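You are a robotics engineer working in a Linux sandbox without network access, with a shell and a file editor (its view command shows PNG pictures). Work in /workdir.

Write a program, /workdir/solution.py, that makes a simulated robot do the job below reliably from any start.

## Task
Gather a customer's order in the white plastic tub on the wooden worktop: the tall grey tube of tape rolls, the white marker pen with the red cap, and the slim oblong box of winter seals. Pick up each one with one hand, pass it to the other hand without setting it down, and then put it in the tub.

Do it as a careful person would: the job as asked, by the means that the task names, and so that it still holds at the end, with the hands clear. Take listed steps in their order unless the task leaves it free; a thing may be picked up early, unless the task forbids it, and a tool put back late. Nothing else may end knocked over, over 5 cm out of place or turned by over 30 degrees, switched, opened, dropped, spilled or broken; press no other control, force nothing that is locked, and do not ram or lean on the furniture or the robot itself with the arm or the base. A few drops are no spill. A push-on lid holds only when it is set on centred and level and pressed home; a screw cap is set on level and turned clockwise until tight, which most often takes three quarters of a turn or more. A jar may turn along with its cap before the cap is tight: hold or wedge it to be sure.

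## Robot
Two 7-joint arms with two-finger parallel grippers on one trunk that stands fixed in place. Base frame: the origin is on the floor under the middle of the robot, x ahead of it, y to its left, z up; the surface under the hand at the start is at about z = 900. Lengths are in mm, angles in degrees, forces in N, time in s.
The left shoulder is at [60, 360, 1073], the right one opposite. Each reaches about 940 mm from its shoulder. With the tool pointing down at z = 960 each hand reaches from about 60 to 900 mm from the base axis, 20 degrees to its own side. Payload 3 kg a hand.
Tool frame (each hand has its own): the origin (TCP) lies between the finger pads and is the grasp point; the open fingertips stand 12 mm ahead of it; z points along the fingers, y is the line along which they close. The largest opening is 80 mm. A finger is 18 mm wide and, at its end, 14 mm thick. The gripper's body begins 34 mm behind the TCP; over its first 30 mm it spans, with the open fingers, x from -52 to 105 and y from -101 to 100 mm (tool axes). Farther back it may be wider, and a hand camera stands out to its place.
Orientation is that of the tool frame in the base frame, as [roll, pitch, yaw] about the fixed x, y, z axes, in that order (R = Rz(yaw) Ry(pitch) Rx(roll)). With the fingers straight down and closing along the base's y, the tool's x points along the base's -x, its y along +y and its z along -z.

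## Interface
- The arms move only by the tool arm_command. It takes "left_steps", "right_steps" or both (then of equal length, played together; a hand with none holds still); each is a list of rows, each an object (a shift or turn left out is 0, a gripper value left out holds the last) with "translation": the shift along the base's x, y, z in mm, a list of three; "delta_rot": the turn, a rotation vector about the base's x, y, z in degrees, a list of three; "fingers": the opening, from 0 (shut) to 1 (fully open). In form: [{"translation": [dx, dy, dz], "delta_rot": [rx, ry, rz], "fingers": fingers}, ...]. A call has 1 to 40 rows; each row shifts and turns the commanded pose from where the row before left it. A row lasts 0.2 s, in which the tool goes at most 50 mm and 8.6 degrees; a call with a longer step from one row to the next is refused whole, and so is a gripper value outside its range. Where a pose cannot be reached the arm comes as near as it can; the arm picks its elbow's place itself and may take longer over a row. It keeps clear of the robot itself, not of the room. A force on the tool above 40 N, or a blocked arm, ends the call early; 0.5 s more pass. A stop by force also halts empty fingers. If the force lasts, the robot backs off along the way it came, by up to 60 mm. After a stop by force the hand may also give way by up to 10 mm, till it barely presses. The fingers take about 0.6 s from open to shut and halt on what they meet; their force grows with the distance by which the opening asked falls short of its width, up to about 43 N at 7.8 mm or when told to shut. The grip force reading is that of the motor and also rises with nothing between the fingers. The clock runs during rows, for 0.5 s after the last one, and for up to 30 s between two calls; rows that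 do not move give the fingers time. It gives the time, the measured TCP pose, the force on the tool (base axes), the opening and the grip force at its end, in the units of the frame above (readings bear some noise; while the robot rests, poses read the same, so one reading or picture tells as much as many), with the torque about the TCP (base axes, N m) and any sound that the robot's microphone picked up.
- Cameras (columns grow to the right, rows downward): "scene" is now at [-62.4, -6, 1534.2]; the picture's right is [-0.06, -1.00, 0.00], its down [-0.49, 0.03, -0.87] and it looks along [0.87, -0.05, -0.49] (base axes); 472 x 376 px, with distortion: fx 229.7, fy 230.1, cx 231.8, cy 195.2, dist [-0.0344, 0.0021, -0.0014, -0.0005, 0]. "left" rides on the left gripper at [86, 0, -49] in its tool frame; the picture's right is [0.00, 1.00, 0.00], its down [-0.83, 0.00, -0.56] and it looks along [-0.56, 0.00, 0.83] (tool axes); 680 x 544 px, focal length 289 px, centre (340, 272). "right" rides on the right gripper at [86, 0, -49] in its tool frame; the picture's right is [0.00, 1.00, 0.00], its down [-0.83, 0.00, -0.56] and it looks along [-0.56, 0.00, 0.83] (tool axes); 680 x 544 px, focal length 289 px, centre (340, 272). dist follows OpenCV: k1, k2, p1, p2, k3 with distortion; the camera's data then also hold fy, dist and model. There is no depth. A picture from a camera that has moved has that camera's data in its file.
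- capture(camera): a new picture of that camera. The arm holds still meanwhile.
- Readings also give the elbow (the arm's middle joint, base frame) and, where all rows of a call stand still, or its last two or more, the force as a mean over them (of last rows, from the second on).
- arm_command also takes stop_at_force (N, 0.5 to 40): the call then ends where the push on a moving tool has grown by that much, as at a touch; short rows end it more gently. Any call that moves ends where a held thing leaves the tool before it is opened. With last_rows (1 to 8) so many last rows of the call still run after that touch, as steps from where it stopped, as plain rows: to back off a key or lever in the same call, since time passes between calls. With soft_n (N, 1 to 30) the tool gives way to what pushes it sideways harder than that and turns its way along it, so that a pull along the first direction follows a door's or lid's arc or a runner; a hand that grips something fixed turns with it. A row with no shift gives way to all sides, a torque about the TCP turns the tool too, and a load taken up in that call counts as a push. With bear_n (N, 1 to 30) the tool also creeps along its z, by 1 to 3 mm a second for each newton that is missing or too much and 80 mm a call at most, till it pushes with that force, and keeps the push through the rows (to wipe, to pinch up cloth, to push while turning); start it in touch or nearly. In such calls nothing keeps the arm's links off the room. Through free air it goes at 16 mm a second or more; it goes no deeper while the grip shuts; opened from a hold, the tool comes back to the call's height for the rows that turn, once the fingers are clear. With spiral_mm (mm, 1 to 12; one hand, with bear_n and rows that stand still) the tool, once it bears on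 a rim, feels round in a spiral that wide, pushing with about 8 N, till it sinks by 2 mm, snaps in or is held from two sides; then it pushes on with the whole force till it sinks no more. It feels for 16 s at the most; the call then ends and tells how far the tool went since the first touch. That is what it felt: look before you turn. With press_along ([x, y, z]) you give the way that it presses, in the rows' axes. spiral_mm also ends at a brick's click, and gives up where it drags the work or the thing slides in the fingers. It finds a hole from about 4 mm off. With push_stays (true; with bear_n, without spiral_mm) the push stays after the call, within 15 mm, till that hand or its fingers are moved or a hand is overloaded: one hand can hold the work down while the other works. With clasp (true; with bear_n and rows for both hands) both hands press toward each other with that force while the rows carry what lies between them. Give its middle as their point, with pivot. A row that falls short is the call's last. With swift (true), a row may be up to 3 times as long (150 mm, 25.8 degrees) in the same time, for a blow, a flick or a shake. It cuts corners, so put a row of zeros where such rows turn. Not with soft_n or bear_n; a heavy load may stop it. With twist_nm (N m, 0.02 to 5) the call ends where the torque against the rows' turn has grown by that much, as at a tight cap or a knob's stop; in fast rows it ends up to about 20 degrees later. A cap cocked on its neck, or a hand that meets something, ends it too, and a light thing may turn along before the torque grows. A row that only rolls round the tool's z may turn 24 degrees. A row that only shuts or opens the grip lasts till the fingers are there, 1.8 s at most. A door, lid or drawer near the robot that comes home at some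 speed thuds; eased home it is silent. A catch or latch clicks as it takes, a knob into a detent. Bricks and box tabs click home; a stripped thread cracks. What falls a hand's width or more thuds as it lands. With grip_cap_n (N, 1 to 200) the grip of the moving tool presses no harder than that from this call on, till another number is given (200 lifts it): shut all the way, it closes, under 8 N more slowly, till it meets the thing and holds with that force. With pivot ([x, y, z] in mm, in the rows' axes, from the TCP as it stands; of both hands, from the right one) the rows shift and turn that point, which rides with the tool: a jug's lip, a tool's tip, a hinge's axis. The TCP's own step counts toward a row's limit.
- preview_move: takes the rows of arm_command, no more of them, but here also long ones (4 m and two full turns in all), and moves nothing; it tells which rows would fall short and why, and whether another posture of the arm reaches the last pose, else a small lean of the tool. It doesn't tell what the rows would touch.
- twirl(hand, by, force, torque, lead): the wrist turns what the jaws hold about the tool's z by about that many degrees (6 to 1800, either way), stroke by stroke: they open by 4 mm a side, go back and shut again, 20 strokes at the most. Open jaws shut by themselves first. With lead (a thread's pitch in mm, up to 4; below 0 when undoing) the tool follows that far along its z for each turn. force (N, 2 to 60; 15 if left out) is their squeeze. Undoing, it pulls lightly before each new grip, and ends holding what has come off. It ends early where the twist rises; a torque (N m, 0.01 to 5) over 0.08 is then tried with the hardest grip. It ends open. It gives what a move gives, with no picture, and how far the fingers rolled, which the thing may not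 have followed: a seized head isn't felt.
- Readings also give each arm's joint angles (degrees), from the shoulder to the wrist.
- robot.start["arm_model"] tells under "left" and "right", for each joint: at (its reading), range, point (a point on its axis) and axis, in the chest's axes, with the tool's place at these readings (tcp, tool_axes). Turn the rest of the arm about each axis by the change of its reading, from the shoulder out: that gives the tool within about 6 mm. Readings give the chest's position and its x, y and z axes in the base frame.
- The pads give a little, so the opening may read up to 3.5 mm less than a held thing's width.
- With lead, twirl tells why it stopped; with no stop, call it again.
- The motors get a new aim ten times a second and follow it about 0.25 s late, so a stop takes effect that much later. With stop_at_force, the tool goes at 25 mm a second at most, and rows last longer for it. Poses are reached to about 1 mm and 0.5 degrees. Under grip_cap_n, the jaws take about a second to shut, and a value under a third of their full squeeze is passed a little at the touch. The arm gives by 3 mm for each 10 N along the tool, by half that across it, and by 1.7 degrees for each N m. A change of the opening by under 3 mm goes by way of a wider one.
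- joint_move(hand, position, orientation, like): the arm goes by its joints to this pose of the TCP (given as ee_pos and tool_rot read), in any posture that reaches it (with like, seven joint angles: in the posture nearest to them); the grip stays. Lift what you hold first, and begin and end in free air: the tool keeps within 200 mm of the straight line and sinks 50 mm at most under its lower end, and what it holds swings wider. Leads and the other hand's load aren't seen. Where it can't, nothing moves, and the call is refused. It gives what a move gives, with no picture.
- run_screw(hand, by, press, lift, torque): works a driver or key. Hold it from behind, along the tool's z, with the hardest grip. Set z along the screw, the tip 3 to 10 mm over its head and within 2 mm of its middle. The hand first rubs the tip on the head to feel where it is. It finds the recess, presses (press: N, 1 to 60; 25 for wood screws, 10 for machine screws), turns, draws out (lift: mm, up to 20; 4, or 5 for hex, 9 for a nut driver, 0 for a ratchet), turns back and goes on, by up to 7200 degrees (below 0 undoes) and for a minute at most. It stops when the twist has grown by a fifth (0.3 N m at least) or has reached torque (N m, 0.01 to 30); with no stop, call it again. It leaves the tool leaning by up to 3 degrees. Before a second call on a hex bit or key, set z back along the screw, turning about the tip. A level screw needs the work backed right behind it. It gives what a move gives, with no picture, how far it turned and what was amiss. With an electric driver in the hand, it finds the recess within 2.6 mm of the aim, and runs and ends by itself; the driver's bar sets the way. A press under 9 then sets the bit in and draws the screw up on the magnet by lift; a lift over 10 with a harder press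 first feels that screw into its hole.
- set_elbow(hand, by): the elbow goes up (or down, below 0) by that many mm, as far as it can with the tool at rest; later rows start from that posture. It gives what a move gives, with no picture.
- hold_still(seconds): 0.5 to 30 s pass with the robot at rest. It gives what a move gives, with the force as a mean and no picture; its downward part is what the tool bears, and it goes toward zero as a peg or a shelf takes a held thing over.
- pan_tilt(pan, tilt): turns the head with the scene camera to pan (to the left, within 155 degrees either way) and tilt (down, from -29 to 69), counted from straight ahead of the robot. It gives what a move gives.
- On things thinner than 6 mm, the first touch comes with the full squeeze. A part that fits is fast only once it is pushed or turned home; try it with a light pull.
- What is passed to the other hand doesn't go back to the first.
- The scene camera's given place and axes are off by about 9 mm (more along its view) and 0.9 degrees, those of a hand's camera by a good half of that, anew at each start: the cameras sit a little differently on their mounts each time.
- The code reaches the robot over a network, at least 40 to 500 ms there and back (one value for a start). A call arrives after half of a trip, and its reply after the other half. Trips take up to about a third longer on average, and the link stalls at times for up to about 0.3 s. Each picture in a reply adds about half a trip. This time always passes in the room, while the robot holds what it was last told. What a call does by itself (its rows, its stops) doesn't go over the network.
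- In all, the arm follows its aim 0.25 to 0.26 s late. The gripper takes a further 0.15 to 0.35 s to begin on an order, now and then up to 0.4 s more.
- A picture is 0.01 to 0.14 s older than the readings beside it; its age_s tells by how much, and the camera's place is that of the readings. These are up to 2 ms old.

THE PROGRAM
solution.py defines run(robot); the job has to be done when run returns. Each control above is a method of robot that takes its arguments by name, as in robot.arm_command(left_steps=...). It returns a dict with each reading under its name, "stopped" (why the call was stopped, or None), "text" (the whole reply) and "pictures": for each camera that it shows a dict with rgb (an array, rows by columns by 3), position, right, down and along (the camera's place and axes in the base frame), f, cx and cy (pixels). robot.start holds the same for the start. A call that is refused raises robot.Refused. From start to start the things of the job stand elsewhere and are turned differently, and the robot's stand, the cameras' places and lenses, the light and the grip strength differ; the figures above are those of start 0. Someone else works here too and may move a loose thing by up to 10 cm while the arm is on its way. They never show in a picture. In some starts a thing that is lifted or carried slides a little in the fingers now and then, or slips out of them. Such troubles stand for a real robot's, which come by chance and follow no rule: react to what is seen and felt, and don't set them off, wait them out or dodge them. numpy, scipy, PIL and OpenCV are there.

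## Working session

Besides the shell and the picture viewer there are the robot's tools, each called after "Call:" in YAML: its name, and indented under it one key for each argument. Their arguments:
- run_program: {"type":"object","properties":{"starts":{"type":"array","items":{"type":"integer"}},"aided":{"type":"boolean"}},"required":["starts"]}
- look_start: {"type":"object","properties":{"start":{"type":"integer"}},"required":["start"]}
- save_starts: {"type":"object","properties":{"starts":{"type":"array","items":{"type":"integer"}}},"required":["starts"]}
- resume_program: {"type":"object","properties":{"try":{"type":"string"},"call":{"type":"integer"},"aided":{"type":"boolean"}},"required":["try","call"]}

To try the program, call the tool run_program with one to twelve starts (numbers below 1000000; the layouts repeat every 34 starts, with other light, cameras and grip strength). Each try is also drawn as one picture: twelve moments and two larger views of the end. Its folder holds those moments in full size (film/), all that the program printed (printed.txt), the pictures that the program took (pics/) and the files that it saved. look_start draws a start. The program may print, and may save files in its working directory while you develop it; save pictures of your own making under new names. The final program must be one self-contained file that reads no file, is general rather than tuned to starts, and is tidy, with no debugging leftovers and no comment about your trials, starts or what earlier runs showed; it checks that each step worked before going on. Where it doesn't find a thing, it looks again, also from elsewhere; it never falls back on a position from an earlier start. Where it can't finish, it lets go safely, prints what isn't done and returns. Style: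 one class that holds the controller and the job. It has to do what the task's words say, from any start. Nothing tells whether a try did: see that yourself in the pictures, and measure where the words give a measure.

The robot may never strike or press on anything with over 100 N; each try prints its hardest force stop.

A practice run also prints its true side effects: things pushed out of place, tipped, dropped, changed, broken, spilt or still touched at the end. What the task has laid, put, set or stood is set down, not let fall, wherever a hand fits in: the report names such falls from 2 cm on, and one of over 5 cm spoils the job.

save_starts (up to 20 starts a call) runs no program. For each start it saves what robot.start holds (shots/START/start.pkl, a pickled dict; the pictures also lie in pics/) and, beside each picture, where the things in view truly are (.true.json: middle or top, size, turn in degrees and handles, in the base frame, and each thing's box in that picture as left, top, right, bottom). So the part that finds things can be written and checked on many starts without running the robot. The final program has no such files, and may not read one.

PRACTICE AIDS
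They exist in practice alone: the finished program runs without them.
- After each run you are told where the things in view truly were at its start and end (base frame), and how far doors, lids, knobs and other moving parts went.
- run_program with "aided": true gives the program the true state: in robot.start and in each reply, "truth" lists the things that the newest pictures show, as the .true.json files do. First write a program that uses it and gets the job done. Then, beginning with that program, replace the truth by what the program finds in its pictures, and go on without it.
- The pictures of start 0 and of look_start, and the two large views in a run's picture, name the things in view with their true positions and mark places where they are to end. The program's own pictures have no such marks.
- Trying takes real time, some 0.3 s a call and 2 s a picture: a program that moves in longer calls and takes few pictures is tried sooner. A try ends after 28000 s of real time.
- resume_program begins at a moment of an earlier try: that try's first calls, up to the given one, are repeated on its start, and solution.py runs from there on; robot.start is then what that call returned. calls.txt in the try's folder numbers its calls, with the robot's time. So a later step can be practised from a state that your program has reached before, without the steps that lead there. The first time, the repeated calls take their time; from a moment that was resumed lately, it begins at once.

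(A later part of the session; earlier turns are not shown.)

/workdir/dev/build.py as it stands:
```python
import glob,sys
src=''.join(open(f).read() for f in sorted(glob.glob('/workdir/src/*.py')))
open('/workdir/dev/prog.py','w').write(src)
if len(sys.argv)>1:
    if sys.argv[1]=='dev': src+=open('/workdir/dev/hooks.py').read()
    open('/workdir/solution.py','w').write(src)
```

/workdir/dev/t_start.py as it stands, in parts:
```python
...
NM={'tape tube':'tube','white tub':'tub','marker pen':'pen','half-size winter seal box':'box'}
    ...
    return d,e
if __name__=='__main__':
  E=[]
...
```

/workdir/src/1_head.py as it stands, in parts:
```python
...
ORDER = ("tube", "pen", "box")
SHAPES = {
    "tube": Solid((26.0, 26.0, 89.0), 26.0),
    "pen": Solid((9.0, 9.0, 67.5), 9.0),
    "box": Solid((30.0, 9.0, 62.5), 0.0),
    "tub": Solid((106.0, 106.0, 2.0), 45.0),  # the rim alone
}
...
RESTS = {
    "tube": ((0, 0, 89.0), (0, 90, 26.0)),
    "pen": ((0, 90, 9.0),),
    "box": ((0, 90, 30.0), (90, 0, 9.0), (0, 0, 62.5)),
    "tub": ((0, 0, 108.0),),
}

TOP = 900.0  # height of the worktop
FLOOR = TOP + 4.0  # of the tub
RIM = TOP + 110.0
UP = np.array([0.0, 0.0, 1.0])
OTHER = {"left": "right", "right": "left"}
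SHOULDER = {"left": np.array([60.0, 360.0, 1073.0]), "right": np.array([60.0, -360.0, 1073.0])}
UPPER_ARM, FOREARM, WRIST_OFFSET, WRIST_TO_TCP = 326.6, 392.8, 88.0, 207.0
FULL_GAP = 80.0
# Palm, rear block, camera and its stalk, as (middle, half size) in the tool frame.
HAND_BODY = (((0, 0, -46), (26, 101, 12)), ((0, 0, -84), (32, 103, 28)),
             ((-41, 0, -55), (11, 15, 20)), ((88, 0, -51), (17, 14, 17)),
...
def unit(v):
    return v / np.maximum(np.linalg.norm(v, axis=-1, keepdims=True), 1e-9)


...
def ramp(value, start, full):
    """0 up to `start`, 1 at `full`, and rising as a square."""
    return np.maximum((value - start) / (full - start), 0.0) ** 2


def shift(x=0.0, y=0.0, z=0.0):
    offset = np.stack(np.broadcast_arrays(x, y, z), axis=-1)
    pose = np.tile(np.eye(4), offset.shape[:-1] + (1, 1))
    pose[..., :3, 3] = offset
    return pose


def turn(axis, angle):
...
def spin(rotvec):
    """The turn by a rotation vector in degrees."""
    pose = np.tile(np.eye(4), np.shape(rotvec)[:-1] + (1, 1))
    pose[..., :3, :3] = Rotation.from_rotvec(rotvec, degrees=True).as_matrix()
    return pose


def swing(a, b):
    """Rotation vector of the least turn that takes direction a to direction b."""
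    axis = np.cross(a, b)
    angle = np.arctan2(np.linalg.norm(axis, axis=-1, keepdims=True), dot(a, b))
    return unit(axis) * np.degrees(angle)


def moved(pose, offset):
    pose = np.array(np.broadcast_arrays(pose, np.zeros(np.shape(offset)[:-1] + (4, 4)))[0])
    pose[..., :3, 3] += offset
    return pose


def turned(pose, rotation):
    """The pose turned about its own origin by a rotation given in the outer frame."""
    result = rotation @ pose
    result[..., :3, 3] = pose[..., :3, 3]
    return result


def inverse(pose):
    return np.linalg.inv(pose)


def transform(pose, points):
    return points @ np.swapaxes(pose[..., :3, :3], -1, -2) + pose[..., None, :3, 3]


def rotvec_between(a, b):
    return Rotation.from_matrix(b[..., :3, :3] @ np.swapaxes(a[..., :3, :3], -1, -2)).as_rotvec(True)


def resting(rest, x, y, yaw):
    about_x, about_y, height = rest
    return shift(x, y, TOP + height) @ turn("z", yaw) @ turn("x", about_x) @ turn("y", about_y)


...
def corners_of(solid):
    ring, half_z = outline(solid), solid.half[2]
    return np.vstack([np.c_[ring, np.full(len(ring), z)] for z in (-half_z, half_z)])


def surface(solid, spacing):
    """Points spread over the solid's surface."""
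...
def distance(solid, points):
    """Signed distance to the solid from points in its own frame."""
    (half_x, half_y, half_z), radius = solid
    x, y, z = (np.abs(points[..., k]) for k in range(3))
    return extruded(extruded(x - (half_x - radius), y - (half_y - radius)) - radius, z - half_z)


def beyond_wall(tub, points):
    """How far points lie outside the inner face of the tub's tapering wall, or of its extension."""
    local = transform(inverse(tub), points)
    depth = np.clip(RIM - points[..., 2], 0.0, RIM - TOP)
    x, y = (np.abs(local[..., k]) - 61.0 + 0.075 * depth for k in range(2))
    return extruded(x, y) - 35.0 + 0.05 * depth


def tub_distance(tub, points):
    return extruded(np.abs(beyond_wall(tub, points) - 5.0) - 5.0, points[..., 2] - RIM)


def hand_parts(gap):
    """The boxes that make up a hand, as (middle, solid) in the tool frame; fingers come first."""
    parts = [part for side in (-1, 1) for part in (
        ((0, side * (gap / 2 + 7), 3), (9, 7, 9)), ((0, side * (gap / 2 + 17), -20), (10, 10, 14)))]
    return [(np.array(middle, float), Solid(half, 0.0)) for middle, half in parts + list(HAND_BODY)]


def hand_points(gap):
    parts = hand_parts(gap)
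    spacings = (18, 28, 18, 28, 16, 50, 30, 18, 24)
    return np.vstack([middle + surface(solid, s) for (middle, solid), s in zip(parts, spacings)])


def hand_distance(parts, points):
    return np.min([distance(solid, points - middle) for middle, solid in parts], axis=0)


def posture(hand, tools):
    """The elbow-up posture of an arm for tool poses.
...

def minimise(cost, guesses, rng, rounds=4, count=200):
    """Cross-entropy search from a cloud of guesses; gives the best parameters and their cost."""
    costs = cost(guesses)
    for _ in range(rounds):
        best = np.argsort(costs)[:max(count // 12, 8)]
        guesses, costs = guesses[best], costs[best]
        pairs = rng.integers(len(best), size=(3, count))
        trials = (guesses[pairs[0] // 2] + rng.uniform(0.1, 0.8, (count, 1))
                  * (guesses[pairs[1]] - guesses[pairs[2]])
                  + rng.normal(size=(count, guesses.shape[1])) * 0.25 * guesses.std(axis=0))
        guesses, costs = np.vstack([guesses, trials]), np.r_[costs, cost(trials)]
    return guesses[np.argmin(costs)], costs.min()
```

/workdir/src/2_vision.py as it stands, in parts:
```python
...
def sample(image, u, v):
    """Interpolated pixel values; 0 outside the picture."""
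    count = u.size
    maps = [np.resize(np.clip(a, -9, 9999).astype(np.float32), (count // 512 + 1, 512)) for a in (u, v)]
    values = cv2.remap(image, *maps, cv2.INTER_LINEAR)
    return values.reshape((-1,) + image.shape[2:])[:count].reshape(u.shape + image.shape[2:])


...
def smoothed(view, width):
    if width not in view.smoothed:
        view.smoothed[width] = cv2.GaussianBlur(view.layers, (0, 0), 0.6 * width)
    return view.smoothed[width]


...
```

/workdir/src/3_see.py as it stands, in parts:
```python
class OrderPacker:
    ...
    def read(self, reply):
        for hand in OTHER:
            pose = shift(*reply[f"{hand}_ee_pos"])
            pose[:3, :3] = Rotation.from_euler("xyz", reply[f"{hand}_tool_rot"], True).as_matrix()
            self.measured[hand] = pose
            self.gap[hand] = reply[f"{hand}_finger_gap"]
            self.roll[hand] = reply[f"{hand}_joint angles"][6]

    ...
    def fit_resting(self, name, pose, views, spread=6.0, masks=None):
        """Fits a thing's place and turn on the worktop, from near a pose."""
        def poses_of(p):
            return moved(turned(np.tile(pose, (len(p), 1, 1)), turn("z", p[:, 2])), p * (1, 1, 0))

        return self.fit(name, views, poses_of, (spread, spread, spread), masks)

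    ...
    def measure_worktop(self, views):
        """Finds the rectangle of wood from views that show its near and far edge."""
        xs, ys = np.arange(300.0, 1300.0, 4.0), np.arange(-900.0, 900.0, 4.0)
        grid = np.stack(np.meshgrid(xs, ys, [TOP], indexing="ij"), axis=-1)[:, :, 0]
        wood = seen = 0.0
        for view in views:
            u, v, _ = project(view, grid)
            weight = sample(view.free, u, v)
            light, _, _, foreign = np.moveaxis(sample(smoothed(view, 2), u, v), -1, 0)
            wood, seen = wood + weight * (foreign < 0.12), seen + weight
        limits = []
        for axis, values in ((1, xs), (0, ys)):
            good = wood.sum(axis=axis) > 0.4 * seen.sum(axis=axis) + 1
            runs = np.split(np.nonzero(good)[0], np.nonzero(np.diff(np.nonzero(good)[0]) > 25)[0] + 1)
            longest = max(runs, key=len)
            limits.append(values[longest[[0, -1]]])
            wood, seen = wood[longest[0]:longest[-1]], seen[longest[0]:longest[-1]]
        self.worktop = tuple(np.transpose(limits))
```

```bash
cd /workdir
python3 - <<'E'
s=open('src/3_see.py').read()
a=s.index('        limits = []\n        for axis, values')
s=s[:a]+'''        rows = np.nonzero(wood.sum(axis=1) > 0.4 * seen.sum(axis=1) + 1)[0]
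        if len(rows) < 50:
            raise RuntimeError("the worktop is not seen")
        rows = max(np.split(rows, np.nonzero(np.diff(rows) > 15)[0] + 1), key=len)
        columns = np.nonzero(wood[rows].sum(axis=0) > 0.5 * seen[rows].sum(axis=0) + 10)[0]
        self.worktop = (np.array([xs[rows[0]], ys[columns[0]]]), np.array([xs[rows[-1]], ys[columns[-1]]]))

'''
s=s.replace("light, _, _, foreign = np.moveaxis(sample(smoothed(view, 2), u, v), -1, 0)\n            wood, seen = wood + weight * (foreign < 0.12), seen + weight","wood, seen = wood + weight * (sample(smoothed(view, 2), u, v)[..., 3] < 0.12), seen + weight")
s=s.replace('''        def poses_of(p):
            return moved(turned(np.tile(pose, (len(p), 1, 1)), turn("z", p[:, 2])), p * (1, 1, 0))

''','''        turns = not (name == "tube" and abs(pose[2, 2]) > 0.9)

        def poses_of(p):
            return moved(turned(pose, turn("z", p[:, 2] * turns)), p * (1, 1, 0))

''')
open('src/3_see.py','w').write(s)
s=open('src/1_head.py').read()
s=s.replace('''def moved(pose, offset):''','''def tight(room, wanted, least):
    """Cost of a clearance: none from `wanted` on, prohibitive under `least`."""
    return 3 * ramp(room, wanted, least) + 10 * ramp(room, least, least - 3)


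def moved(pose, offset):''')
s=s.replace('''def minimise(''','''def promising(cost, guesses, count):
    return guesses[np.argsort(cost(guesses))[:count]]


def minimise(''')
s=s.replace('''FULL_GAP = 80.0
''','''FULL_GAP = 80.0
CAMERA_AT, CAMERA_ALONG = np.array([86.0, 0.0, -49.0]), np.array([-0.56, 0.0, 0.83])
''')
s=s.replace('''TOP = 900.0''','''INFEASIBLE = 25.0  # a plan that costs more is not carried out

TOP = 900.0''')
open('src/1_head.py','w').write(s)
E
cat > src/4_plan.py <<'E'
    # ------------------------------------------------------------ planning

    def carried(self):
        return self.measured[self.held.hand] @ self.held.pose

    def room(self, points, ignore=None):
        """Distance from points to the wall, the tub and the things at rest."""
        result = self.worktop[1][0] - points[..., 0]
        low = points[..., 2] < RIM + 160
        near, nearest = points[low], result[low]
        for name, pose in self.places.items():
            if name == "tub":
                nearest = np.minimum(nearest, tub_distance(pose, near))
            elif name != ignore:
                nearest = np.minimum(nearest, distance(SHAPES[name], transform(inverse(pose), near)))
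        result[low] = nearest
        return result

    def arm_room(self, hand, tools, gap, ignore=None):
        """Least clearance of a hand and its arm, and the arm's posture. Fingers may be low."""
        arm = posture(hand, tools)
        points = transform(tools, hand_points(gap))
        body = points[..., hand_points(gap)[:, 2] < -33.0, 2].min(axis=-1) - TOP
        links = np.minimum(self.room(arm.balls, ignore), arm.balls[..., 2] - TOP) - arm.radii
        least = np.minimum(self.room(points, ignore).min(axis=-1), links.min(axis=-1))
        return np.minimum(least, body), arm

    def apart(self, hand, tools, gap, others, other_gap):
        """Least distance between the hands, and that between the links of the arms."""
        between = inverse(others) @ tools
        hands = hand_distance(hand_parts(other_gap), transform(between, hand_points(gap))).min(axis=-1)
        arm, other = posture(hand, tools), posture(OTHER[hand], others)
        spans = np.linalg.norm(arm.balls[..., None, :] - other.balls[..., None, :, :], axis=-1)
        links = (spans - arm.radii[:, None] - other.radii).min(axis=(-1, -2))
        for balls, pose in ((arm.balls, others), (other.balls, tools)):
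            to_hand = hand_distance(hand_parts(FULL_GAP), transform(inverse(pose), balls)) - arm.radii
            links = np.minimum(links, to_hand.min(axis=-1))
        return hands, links

    def bad_landing(self, points, avoid_tub=True):
        """Cost of the places where a thing would land if it slipped out at these points."""
        cost = ramp(points[..., 0] - self.worktop[0][0], 190, 60) + (points[..., 2] - TOP) / 120
        if avoid_tub:
            from_tub = np.linalg.norm(points[..., :2] - self.places["tub"][:2, 3], axis=-1)
            cost = cost + 2 * np.minimum(ramp(from_tub, 230, 150), 2)
        return cost

    def plan_grasp(self, name, hand, spare):
        """Chooses how a hand takes a thing off the worktop, near one end of it.

        Where the arm cannot reach otherwise, the hand comes askew and the jaws turn the thing.
        """
        thing, solid = self.places[name], SHAPES[name]
        points = surface(solid, 9.0)
        top = transform(thing, points)[:, 2].max()
        upright = abs(thing[2, 2]) > 0.7
        across = thing[:3, 1] if upright else unit(np.cross(thing[:3, 2], UP))
        width = np.ptp(transform(thing, points) @ across)
        gap = min(width + spare, FULL_GAP)
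        on_edge = name == "box" and width < 30
        base = shift(*thing[:3, 3]) @ turn("z", np.degrees(np.arctan2(across[0], -across[1])))
        any_side = upright and name == "tube"
        reach = 0.0 if upright else 30.0 if name == "tube" else solid.half[2] - 26
        tips = hand_points(gap)[hand_points(gap)[:, 2] > 0]

        def grasps(p):
            heading, along, depth, pitch, roll, skew = p.T
            heading = heading if any_side else 180 * np.round(heading / 180)
            square = base @ turn("z", heading) @ turn("x", 180) @ shift(along * reach)
            tools = square @ turn("z", skew) @ turn("y", pitch) @ turn("x", roll)
            lowest = (transform(tools, tips)[..., 2] - tools[:, 2, 3:]).min(axis=1)
            square[:, 2, 3] = tools[:, 2, 3] = np.maximum(top - depth, TOP + 2 - lowest)
            return tools, inverse(square @ turn("y", pitch)) @ thing

        def ease(p):
            _, along, depth, pitch, roll, skew = p.T
            tools, _ = grasps(p)
            arm = posture(hand, tools)
            askew = np.hypot(roll, skew)
            overlap = top - tools[:, 2, 3] - 12 * tools[:, 2, 2]
            lean = 0.0 if upright else -12 * np.sign(along)
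            cost = (arm.strain + arm.roll_strain + 0.3 * ramp(np.abs(arm.roll), 0, 150)
                    + ramp(np.abs(pitch - lean), 0, 30) + 10 * ramp(np.abs(pitch), 55, 60)
                    + 2 * ramp(askew, 0, 30 if on_edge else 12) + 10 * ramp(askew, 42, 46)
                    + 2 * ramp(overlap, min(top - TOP - 3, 32), min(top - TOP - 6.5, 20))
                    + ramp(depth, 22, 24))
            if not upright:
                cost += 2 * ramp(np.abs(along), 0.95, 0.5) + 2 * ramp(np.abs(along), 1.0, 1.3)
            return cost

        def cost(p):
            tools, _ = grasps(p)
            way = tools[:, None] @ shift(z=np.array([0.0, -25.0, -HOVER]))
            room, arm = self.arm_room(hand, way, gap, ignore=name)
            local = transform(inverse(way[:, :2]) @ thing, points)
            parts = hand_parts(gap)
            jaws = hand_distance(parts[:4], local).min(axis=(1, 2))
            palm = hand_distance(parts[4:], local[:, 0]).min(axis=1)
            return (ease(p) + arm.strain[:, 2] + arm.roll_strain[:, 2] + tight(room.min(axis=1), 22, 6)
                    + tight(jaws, min((gap - width) / 2 - 2, 10), 3) + tight(palm, 8, 3))

        guesses = self.rng.uniform((-180, -1.2, 10, -55, -42, -30), (180, 1.2, 22, 55, 42, 30), (9000, 6))
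        guesses[::2, 4:] *= self.rng.uniform(0, 0.4, (4500, 1))
        best, least = minimise(cost, promising(ease, guesses, 700), self.rng, rounds=6, count=120)
        tools, holds = grasps(best[None])
        return SimpleNamespace(tool=tools[0], hold=holds[0], gap=gap, width=width, cost=least)

    def put_cost(self, name, hand, tools, holds, easing):
        """Cost of setting a thing down in the tub at these tool poses, and the ways down to them.

        On the way down the thing leans towards the hand by up to `easing` more, to spare the reach.
        """
        solid = SHAPES[name]
        things = tools @ holds
        foot = things @ shift(z=solid.half[2])
        axis = unit(np.cross(foot[:, :3, 3] - SHOULDER[hand], UP))
        way = []
        for share in (1.0, 0.7, 0.35, 0.0):
            feet = turned(foot, spin(axis * (easing * share)[:, None]))
            lowest = transform(feet @ shift(z=-solid.half[2]), corners_of(solid))[..., 2].min(axis=1)
            feet = moved(feet, (FLOOR + share * (RIM + 22 - FLOOR) - lowest)[:, None] * UP)
            way.append(feet @ inverse(foot) @ tools)
        way = np.stack(way, axis=1)
        width = 2 * solid.half[1]
        closed, arm = self.arm_room(hand, way[:, 1:], width, ignore=name)
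        away = moved(tools, 25 * unit(UP - tools[:, :3, 2]))
        opened, _ = self.arm_room(hand, np.stack([tools, away], axis=1), width + RELEASE, ignore=name)
        points = transform(way[:, 1:] @ holds[:, None], surface(solid, 18.0))
        load = self.room(points, ignore=name).min(axis=(1, 2))
        feet = transform(things, corners_of(solid))
        inside = -beyond_wall(self.places["tub"], feet.mean(axis=1))
        hover = posture(hand, way[:, 0])
        return (tight(np.minimum(closed.min(axis=1), opened.min(axis=1)), 16, 5) + tight(load, 11, 4)
                + tight(inside, 15, 10) + hover.strain + hover.roll_strain + arm.strain[:, 0] / 2), way

    def plan_put(self, name, hand, hold=None):
        """Chooses where a thing is set down in the tub and, unless given, how the hand holds it.

        The tube is stood upright and far off, the others are leant as low as the hand allows.
        """
        solid, tub = SHAPES[name], self.places["tub"]
        outward = unit((tub[:3, 3] - SHOULDER[hand]) * (1, 1, 0))
        bearing = np.degrees(np.arctan2(outward[1], outward[0]))
        corners, sparse = corners_of(solid), surface(solid, 45.0)

        def puts(p):
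            x, y, heading, pitch, lean, angle, depth, _ = p.T
            offset = -16 * np.sin(np.radians(angle)) * (name == "box")
            holds = turn("y", angle) @ shift(-offset, 0, solid.half[2] - depth)
            if hold is not None:
                holds = np.broadcast_to(hold, holds.shape)
            things = (shift(tub[0, 3] + x, tub[1, 3] + y) @ turn("z", bearing + heading) @ turn("y", 180 - pitch)
                      @ turn("x", lean) @ shift(z=-solid.half[2]))
            things[:, 2, 3] += FLOOR - transform(things, corners)[..., 2].min(axis=1)
            return things, things @ inverse(holds), holds

        def ease(p):
            _, _, _, pitch, lean, angle, depth, easing = p.T
            things, tools, _ = puts(p)
            arm = posture(hand, tools)
            cost = arm.strain + arm.roll_strain + 0.3 * ramp(np.abs(arm.roll), 0, 150)
            cost += ramp(np.abs(easing), 0, 25)
            if name == "tube":
                tilt = np.hypot(pitch, lean)
                cost += 2 * ramp(tilt, 0, 8) + 10 * ramp(tilt, 11, 13) - (things - tub)[:, :3, 3] @ outward / 25
                cost += 2.5
            else:
                head = (things @ shift(z=-solid.half[2]))[:, :3, 3]
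                cost += (things[:, 2, 3] - FLOOR - 40) / 15 + ramp(np.abs(lean), 0, 15)
                cost += ramp(beyond_wall(tub, head), -25, -70) + 10 * ramp(np.abs(pitch), 50, 55)
            if hold is None:
                cost += ramp(angle, 0, 45) + ramp(angle, 0, -25) + 10 * ramp(np.abs(angle), 58, 62)
                cost += ramp(depth, 20, 12) + ramp(depth, 20, 22)
            return cost

        def rough(p):
            things, tools, _ = puts(p)
            load = self.room(transform(things, sparse), ignore=name).min(axis=1)
            outside = beyond_wall(tub, transform(things, corners[len(corners) // 2:])).max(axis=1)
            body = self.room(transform(tools, hand_points(20.0)[::5]), ignore=name).min(axis=1)
            return ease(p) + tight(np.minimum(load, -outside), 11, 0) + tight(body, 16, 2)

        def cost(p):
            things, tools, holds = puts(p)
            palm = hand_distance(hand_parts(FULL_GAP)[4:], transform(holds, corners)).min(axis=1)
            extra = tight(palm, 9, 4) if hold is None else 0.0
            return ease(p) + extra + self.put_cost(name, hand, tools, holds, p[:, 7])[0]

        tilt = (11, 11) if name == "tube" else (48, 15)
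        guesses = self.rng.uniform((-80, -80, -180, -tilt[0], -tilt[1], -50, 11, 0),
                                   (80, 80, 180, tilt[0], tilt[1], 58, 21, 25), (24000, 8))
        guesses[::2, 2] *= 0.3
        guesses[::3, 4] *= 0.2
        guesses = promising(rough, guesses[posture(hand, puts(guesses)[1]).strain < 12], 500)
        if len(guesses) < 20:
            return SimpleNamespace(cost=np.inf)
        best, least = minimise(cost, guesses, self.rng, rounds=9, count=100)
        things, tools, holds = puts(best[None])
        _, way = self.put_cost(name, hand, tools, holds, best[None, 7])
        return SimpleNamespace(thing=things[0], hold=holds[0], way=way[0], easing=best[7], cost=least)

    def plan_pass(self, hold, gap):
        """Chooses where the hands meet, and how the taker comes at the free end to get `hold`."""
        name, giver = self.held.name, self.held.hand
        taker, solid = OTHER[giver], SHAPES[name]
        if self.held.pose[:3, 3] @ self.held.pose[:3, 2] > 0:
            self.held.pose = self.held.pose @ turn("y", 180)  # the free end is the one at -z
        release = min(self.gap[giver] + RELEASE, FULL_GAP)
        rolls = np.arange(0.0, 361.0, 180.0 if name == "box" else 10.0)
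        grips = turn("z", rolls) @ inverse(hold)
        between = self.held.pose @ grips
        way = np.stack([between, between @ shift(z=-25.0), shift(z=25.0) @ between], axis=1)
        crowding = tight(hand_distance(hand_parts(release), transform(way, hand_points(gap))).min(axis=(1, 2)), 30, 8)
        points = surface(solid, 26.0)
        towards = -90.0 if taker == "left" else 90.0

        def meetings(p):
            x, y, z, heading, pitch, roll, relative = p.T
            things = shift(x, y, z) @ turn("z", towards + heading) @ turn("y", 90 + pitch) @ turn("z", roll)
            k = np.round(relative % 360 / rolls[1]).astype(int)
            return things, things @ inverse(self.held.pose), things @ grips[k], k

        def ease(p):
            things, givers, takers, k = meetings(p)
            cost = crowding[k] + 1.5 * self.bad_landing(things[:, :3, 3])
            for hand, tools, weight in ((giver, givers, 2.0), (taker, takers, 0.8)):
                arm = posture(hand, tools)
                sight = unit(things[:, :3, 3] - transform(tools, CAMERA_AT[None])[:, 0])
                cost += arm.strain + arm.roll_strain + 0.3 * ramp(np.abs(arm.roll), 0, 150)
                cost += weight * np.minimum(ramp(sight[:, 2], -0.75, -0.3), 2)
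                ground = things[:, 0, 3] + sight[:, 0] * (things[:, 2, 3] - TOP) / np.maximum(-sight[:, 2], 0.3)
                cost += weight * np.minimum(ramp(ground - self.worktop[0][0], 120, 20), 2)
            return cost + np.linalg.norm(rotvec_between(self.tool[giver], givers), axis=1) / 200

        def cost(p):
            things, givers, takers, _ = meetings(p)
            load = transform(things, points)
            least = np.minimum(self.room(load), load[..., 2] - TOP).min(axis=1)
            total = ease(p)
            for hand, tools, opening in ((giver, givers, release), (taker, takers, gap)):
                room, arm = self.arm_room(hand, tools[:, None] @ shift(z=np.array([0.0, -HOVER])), opening)
                least = np.minimum(least, room.min(axis=1))
                total += (arm.strain + arm.roll_strain)[:, 1] / 2
            links = self.apart(taker, takers, gap, givers, release)[1]
            below = np.c_[things[:, :2, 3], np.full(len(p), TOP + 10)]
            return total + tight(least, 45, 15) + tight(links, 50, 15) + ramp(self.room(below), 100, 40).clip(0, 2)

        near = self.worktop[0][0]
        guesses = self.rng.uniform((near + 60, -330, TOP + 80, -70, -55, -180, 0),
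                                   (near + 300, 330, TOP + 300, 70, 55, 180, 360), (20000, 7))
        best, least = minimise(cost, promising(ease, guesses, 300), self.rng, rounds=8, count=100)
        _, givers, takers, k = meetings(best[None])
        return SimpleNamespace(giver=givers[0], taker=takers[0], grip=grips[k[0]], cost=least)

    def plan_path(self, hand, goal, gap):
        """A clear way to a pose: away from the start, across while turning, and in to the goal."""
        start, other = self.tool[hand], OTHER[hand]
        first = posture(hand, start).roll
        first += 360 * np.round((self.roll[hand] - first) / 360)
        last = posture(hand, goal).roll
        tilt = swing(start[:3, 2], goal[:3, 2])
        load = np.empty((0, 3))
        if self.held and self.held.hand == hand:
            load = transform(self.held.pose, surface(SHAPES[self.held.name], 18.0))

        def paths(p, ends, middle):
            vias = []
            for pose, (rise, draw, back) in ((start, np.abs(p.T[:3])), (goal, np.abs(p.T[3:]))):
                inward = unit((SHOULDER[hand] - pose[:3, 3]) * (1, 1, 0))
                vias.append(pose[:3, 3] + np.outer(rise, UP) + np.outer(draw, inward) - np.outer(back, pose[:3, 2]))
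            few, many = np.arange(1, ends + 1) / ends, np.arange(1, middle + 1) / middle
            legs = ((start[:3, 3], vias[0], np.r_[0, few]), (vias[0], vias[1], many), (vias[1], goal[:3, 3], few))
            points = np.concatenate([np.reshape(a, (-1, 1, 3)) + (b - a)[:, None] * t[:, None] for a, b, t in legs], 1)
            share = np.r_[np.zeros(ends + 1), many, np.ones(ends)]
            tools = moved(spin(np.outer(share, tilt)) @ moved(start, -start[:3, 3]), points)
            roll = np.unwrap(posture(hand, tools).roll, period=360)
            roll += first - roll[:, :1]
            extra = first + share * (last - first) - roll
            extra -= extra[:, :1]
            return tools @ turn("z", extra * (-1 if hand == "left" else 1))

        def rooms(tools):
            room, arm = self.arm_room(hand, tools, gap)
            points = transform(tools, np.vstack([hand_points(gap)[:40], load]))
            room = np.minimum(room, np.minimum(self.room(points), points[..., 2] - TOP).min(axis=-1))
            room = np.minimum(room, np.minimum(*self.apart(hand, tools, gap, self.measured[other], self.gap[other])))
            if len(load):
                local = transform(inverse(self.measured[other]) @ tools, load)
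                room = np.minimum(room, hand_distance(hand_parts(self.gap[other]), local).min(axis=-1))
            elif self.held:
                local = transform(inverse(self.carried()) @ tools, hand_points(gap))
                room = np.minimum(room, distance(SHAPES[self.held.name], local).min(axis=-1))
            return room, arm.strain

        def cost(p):
            tools = paths(p, 2, 12)
            room, strain = rooms(tools)
            wanted = np.minimum(room[:, [0, -1]].min(axis=1), 30.0)
            total = np.linalg.norm(np.diff(tools[..., :3, 3], axis=1), axis=-1).sum(axis=1) / 250
            total += 3 * ramp(room, 45, 15).clip(0, 3).mean(axis=1) + 3 * ramp(room.min(axis=1) - wanted, -2, -10)
            total += np.maximum(strain.max(axis=1) - strain[:, [0, -1]].max(axis=1), 0)
            if len(load):
                total += self.bad_landing((tools @ self.held.pose)[..., :3, 3], not self.held.passed).mean(axis=1)
            return total

        guesses = self.rng.uniform(0, 1, (50, 6)) ** 3 * (220, 160, 120, 220, 160, 120)
        guesses[0] = 0
        best, _ = minimise(cost, guesses, self.rng, rounds=2, count=25)
        tools = paths(best[None], 3, 24)
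        room, _ = rooms(tools)
        if room.min() < min(room[0, 0] - 3, room[0, -1] - 3, 8):
            raise RuntimeError(f"no clear way for the {hand} hand")
        return list(tools[0, 1:])

E
sed -i 's/^FULL_GAP = 80.0$/FULL_GAP = 80.0\nRELEASE = 24.0  # by how much the jaws open to let go\nHOVER = 70.0  # how far from a grip a hand stops to look/' src/1_head.py
cat > src/5_move.py <<'E'
    # ------------------------------------------------------------ moving

    def rows(self, hand, poses, step, angle=7.5):
        """Rows of arm_command along poses, and the pose at which each ends."""
        rows, ends, now = [], [], self.tool[hand]
        for pose, following in zip(poses, list(poses[1:]) + [None]):
            if following is not None and np.linalg.norm((following - now)[:3, 3]) < step and \
                    np.linalg.norm(rotvec_between(now, following)) < angle:
                continue
            offset, rotvec = (pose - now)[:3, 3], rotvec_between(now, pose)
            count = int(max(np.linalg.norm(offset) / step, np.linalg.norm(rotvec) / angle)) + 1
            for k in range(1, count + 1):
                rows.append({"translation": list(offset / count), "delta_rot": list(rotvec / count)})
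                ends.append(moved(turned(now, spin(rotvec * k / count)), offset * k / count))
            now = pose
        return rows, ends

    def command(self, hand, rows, end, **options):
        """Runs rows; tells whether they ran to their end. Raises if the carried thing is gone."""
        reply = self.robot.arm_command(**{f"{hand}_steps": rows}, **options)
        self.read(reply)
        there = self.measured[hand]
        arrived = np.linalg.norm((there - end)[:3, 3]) < 3.5 and np.linalg.norm(rotvec_between(there, end)) < 1.5
        self.tool[hand] = end if arrived and not reply["stopped"] else there
        if self.held and self.gap[self.held.hand] < 8:
            name, self.held = self.held.name, None
            raise RuntimeError(f"the {name} slipped out")
        return not reply["stopped"]

    def follow(self, hand, poses, step=40.0, gap=None, **options):
        """Moves along poses; tells whether nothing stopped the hand."""
        rows, ends = self.rows(hand, poses, step)
        if gap is not None:
            rows[0]["fingers"] = gap / FULL_GAP
        for k in range(0, len(rows), 40):
            if not self.command(hand, rows[k:k + 40], ends[k:k + 40][-1], **options):
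                return False
        return True

    def set_gap(self, hand, gap):
        self.command(hand, [{"fingers": min(gap / FULL_GAP, 1.0)}], self.tool[hand])

    def reachable(self, hand, poses):
        rows, _ = self.rows(hand, poses, 150.0, 16.0)
        return "fall short" not in self.robot.preview_move(**{f"{hand}_steps": rows[:40]})["text"]

    def travel(self, hand, goal, gap=None):
        """Goes to a pose through free air, opening the jaws to `gap` on the way."""
        def at_goal():
            return (np.linalg.norm((self.measured[hand] - goal)[:3, 3]) < 6
                    and np.linalg.norm(rotvec_between(self.measured[hand], goal)) < 3)

        carrying = self.held and self.held.hand == hand
        for attempt in range(3):
            if at_goal() and (gap is None or abs(gap - self.gap[hand]) < 3):
                return
            path = self.plan_path(hand, goal, max(gap or 0.0, self.gap[hand]))
            if self.reachable(hand, path):
                if not self.follow(hand, path, 32.0 if carrying else 48.0, gap):
                    raise RuntimeError(f"the {hand} hand was stopped on its way")
        if not at_goal():
            raise RuntimeError(f"the {hand} hand cannot get where it should")

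    def side_pose(self, hand, x, y, z, heading=0.0, pitch=0.0):
        """A pose with the fingers down, given for the left hand and mirrored for the right."""
        side = 1 if hand == "left" else -1
        return shift(x, side * y, z) @ turn("z", side * heading) @ turn("y", 180 + pitch)

    def park(self, hand):
        self.travel(hand, self.side_pose(hand, 500, 500, TOP + 340), FULL_GAP)

    def watch_tub(self, hand):
        """Puts the free hand where it sees into the tub and is out of the other's way."""
        x, y, _ = self.places["tub"][:3, 3]
        y *= 1 if hand == "left" else -1
        aside = np.array([min(x - 60, 660), y + 290])
        heading = np.degrees(np.arctan2(y - aside[1], x - aside[0]))
        self.travel(hand, self.side_pose(hand, *aside, TOP + 350, heading), FULL_GAP)

E
cat > dev/fake.py <<'E'
"""kinematic stand-in: tests the planners on all layouts"""
import sys,pickle,json,time,types
sys.path.insert(0,'/workdir/dev')
from prog import *
from t_start import NM
def truth(i):
    th={}
    for c in ['scene','left','right']:
        for t in json.load(open(f'/workdir/shots/{i}/pics/000_{c}.true.json'))['things']:
            n=NM[t['name']]; th[n]=resting(RESTS[n][0],*t['centre'][:2],t['yaw'])
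    return th
def tilt(T): return np.degrees(np.arccos(-T[2,2]))
class K(OrderPacker):
    def jump(s,h,T,gap=None):
        s.measured[h]=s.tool[h]=T; s.roll[h]=posture(h,T).roll
        if gap is not None: s.gap[h]=gap
    def travel(s,h,goal,gap=None):
        p=s.plan_path(h,goal,max(gap or 0,s.gap[h]))
        assert np.abs(p[-1]-goal).max()<1e-3,(p[-1],goal)
        s.worst=max(s.worst,posture(h,np.array(p)).strain.max()); s.jump(h,goal,gap)
if __name__=='__main__':
  for i in map(int,sys.argv[1:]) if len(sys.argv)>1 else range(34):
    P=K(types.SimpleNamespace(start=pickle.load(open(f'/workdir/shots/{i}/start.pkl','rb'))))
    f=550 if i in(4,8,13,31,33) else 500
    P.worktop=(np.array([f,-650]),np.array([f+595,850])); P.places=truth(i); P.worst=0
    P.park('left');P.park('right')
    for n in ORDER:
        t0=time.time(); g,t='right','left'; line=f'{i} {n:4}'; P.worst=0
        try:
            put=P.plan_put(n,t); t1=time.time()
            d=put.hold[:3,2]; line+=f' put {put.cost:4.1f} b{np.degrees(np.arctan2(d[0],d[2])):3.0f} tt{tilt(put.way[-1]):3.0f} th{tilt(put.thing):3.0f} e{put.easing:3.0f}'
            G=P.plan_grasp(n,g,40); t2=time.time()
            line+=f' | gr {G.cost:4.1f} t{tilt(G.tool):3.0f} sk{np.linalg.norm(rotvec_between(G.tool@G.hold,P.places[n])):3.0f}'
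            P.park(t); P.travel(g,G.tool@shift(z=-HOVER),G.gap); P.jump(g,moved(G.tool,35*unit(2*UP-G.tool[:3,2])),G.width)
            del P.places[n]; P.held=SimpleNamespace(name=n,hand=g,pose=G.hold,passed=False); t3=time.time()
            gap=80 if n=='tube' else 50
            H=P.plan_pass(put.hold,gap); t4=time.time()
            line+=f' | pass {H.cost:4.1f} {(H.giver@P.held.pose)[:3,3].astype(int)} t{tilt(H.giver):3.0f},{tilt(H.taker):3.0f}'
            P.travel(g,H.giver); P.travel(t,H.taker@shift(z=-HOVER),gap); P.jump(t,H.taker,2*SHAPES[n].half[1])
            P.held=SimpleNamespace(name=n,hand=t,pose=put.hold,passed=True); P.jump(g,H.giver@shift(z=-HOVER),G.width+24)
            P.watch_tub(g); P.travel(t,put.way[0]); P.held=None; P.places[n]=put.thing
            if n=='pen':
                e=unit(put.thing[:3,2]*(1,1,0)); P.places[n]=resting(RESTS[n][0],*(put.thing[:2,3]+e[:2]*10),np.degrees(np.arctan2(e[1],e[0])))
            if n=='tube': P.places[n]=resting(RESTS[n][0],*(put.thing@shift(z=89))[:2,3],0)
            P.jump(t,moved(put.way[-1],70*unit(UP-put.way[-1][:3,2])),50); P.park(t)
            line+=f' w{P.worst:.0f} {t1-t0:.1f} {t2-t1:.1f} {t4-t3:.1f} {time.time()-t0:.0f}s'
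        except Exception as e:
            line+=' FAIL '+repr(e)[:150]; print(line); 
            if not isinstance(e,RuntimeError): raise
            break
        print(line,flush=True)
E
python3 dev/build.py; OMP_NUM_THREADS=1 python3 dev/fake.py 16 0 17 19 23 5
```

```text
16 tube put  0.5 b -3 tt  4 th  1 e  4 | gr  0.0 t  0 sk  0 | pass  4.0 [ 784   92 1110] t 89, 94 w0 2.1 1.2 0.9 7s
16 pen  put  1.6 b  7 tt 25 th 32 e  4 | gr  0.1 t  8 sk  0 | pass  4.6 [ 677  -33 1142] t 13, 91 w0 1.8 0.6 0.7 6s
16 box  put  2.2 b  2 tt  8 th  7 e  7 | gr  0.0 t  8 sk  1 | pass  3.5 [ 703 -135 1005] t 53, 50 w0 2.2 0.9 1.0 8s
0 tube put  0.1 b  1 tt  0 th  1 e  3 | gr  1.9 t 29 sk  0 | pass  3.1 [ 732 -164 1078] t 74, 79 w0 2.6 1.3 1.2 9s
0 pen  put  1.8 b -7 tt 21 th 28 e -0 | gr  0.1 t  8 sk  0 | pass  2.4 [ 681 -145 1019] t 45, 61 w0 2.1 0.6 0.8 7s
0 box  put  2.0 b -4 tt  8 th 12 e  1 | gr  0.1 t 13 sk  2 | pass  5.9 [ 734 -183 1009] t 46, 65 w0 1.9 0.9 0.9 7s
17 tube put  0.1 b  2 tt  1 th  1 e  2 | gr  0.0 t  0 sk  0 | pass  2.8 [ 675 -220 1020] t 91, 87 w0 2.1 1.1 0.9 8s
17 pen  put  1.8 b -2 tt 23 th 25 e  2 | gr  0.1 t  7 sk  0 | pass  3.9 [ 650 -222 1015] t  8, 91 w0 2.2 0.9 1.1 8s
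17 box  put  2.1 b  3 tt  2 th  2 e  3 | gr  7.1 t 40 sk 35 | pass  6.1 [ 664 -227  989] t 43, 74 w2 2.4 1.0 1.1 8s
19 tube put  1.8 b 27 tt 29 th  2 e  7 | gr  1.4 t 26 sk  0 | pass  1.7 [ 682 -301  990] t 62, 68 w1 1.7 1.2 0.9 7s
19 pen  put  1.8 b -4 tt 20 th 24 e  4 | gr  4.6 t 24 sk  9 | pass  1.6 [677 -91 980] t 50, 68 w1 1.4 0.6 0.9 6s
19 box  put  1.9 b -0 tt 11 th 12 e  4 | gr  1.4 t 26 sk 18 | pass  6.0 [ 719 -162  993] t 47, 71 w1 1.4 0.9 0.9 7s
23 tube put  9.3 b 38 tt 41 th  3 e 11 | gr  0.0 t  0 sk  0 | pass  2.1 [ 668  239 1018] t 69, 74 w1 1.1 1.4 1.2 8s
23 pen  put 12.3 b 56 tt 69 th 13 e  6 | gr  0.1 t  4 sk  0 | pass  2.9 [ 618  122 1029] t 50, 66 w2 1.3 0.7 1.1 6s
23 box  put 107.7 b -4 tt 28 th 31 e 15 | gr  0.0 t 11 sk  0 | pass  3.9 [ 678   33 1051] t  6, 99 w1 1.1 0.9 1.1 7s
5 tube put  0.3 b 16 tt 16 th  0 e 10 | gr  0.0 t  0 sk  0 | pass  3.5 [ 670 -262 1097] t 87, 77 w0 2.0 1.1 1.0 8s
5 pen  put  1.8 b -1 tt 19 th 20 e  3 | gr  3.4 t  7 sk  5 | pass  4.0 [ 626 -222  986] t 24, 62 w1 1.8 0.9 1.2 8s
5 box  put  1.9 b -0 tt  7 th  7 e  2 | gr  0.1 t 12 sk  0 | pass  2.3 [ 670 -260 1002] t 39, 63 w0 1.6 1.0 1.0 7s
```

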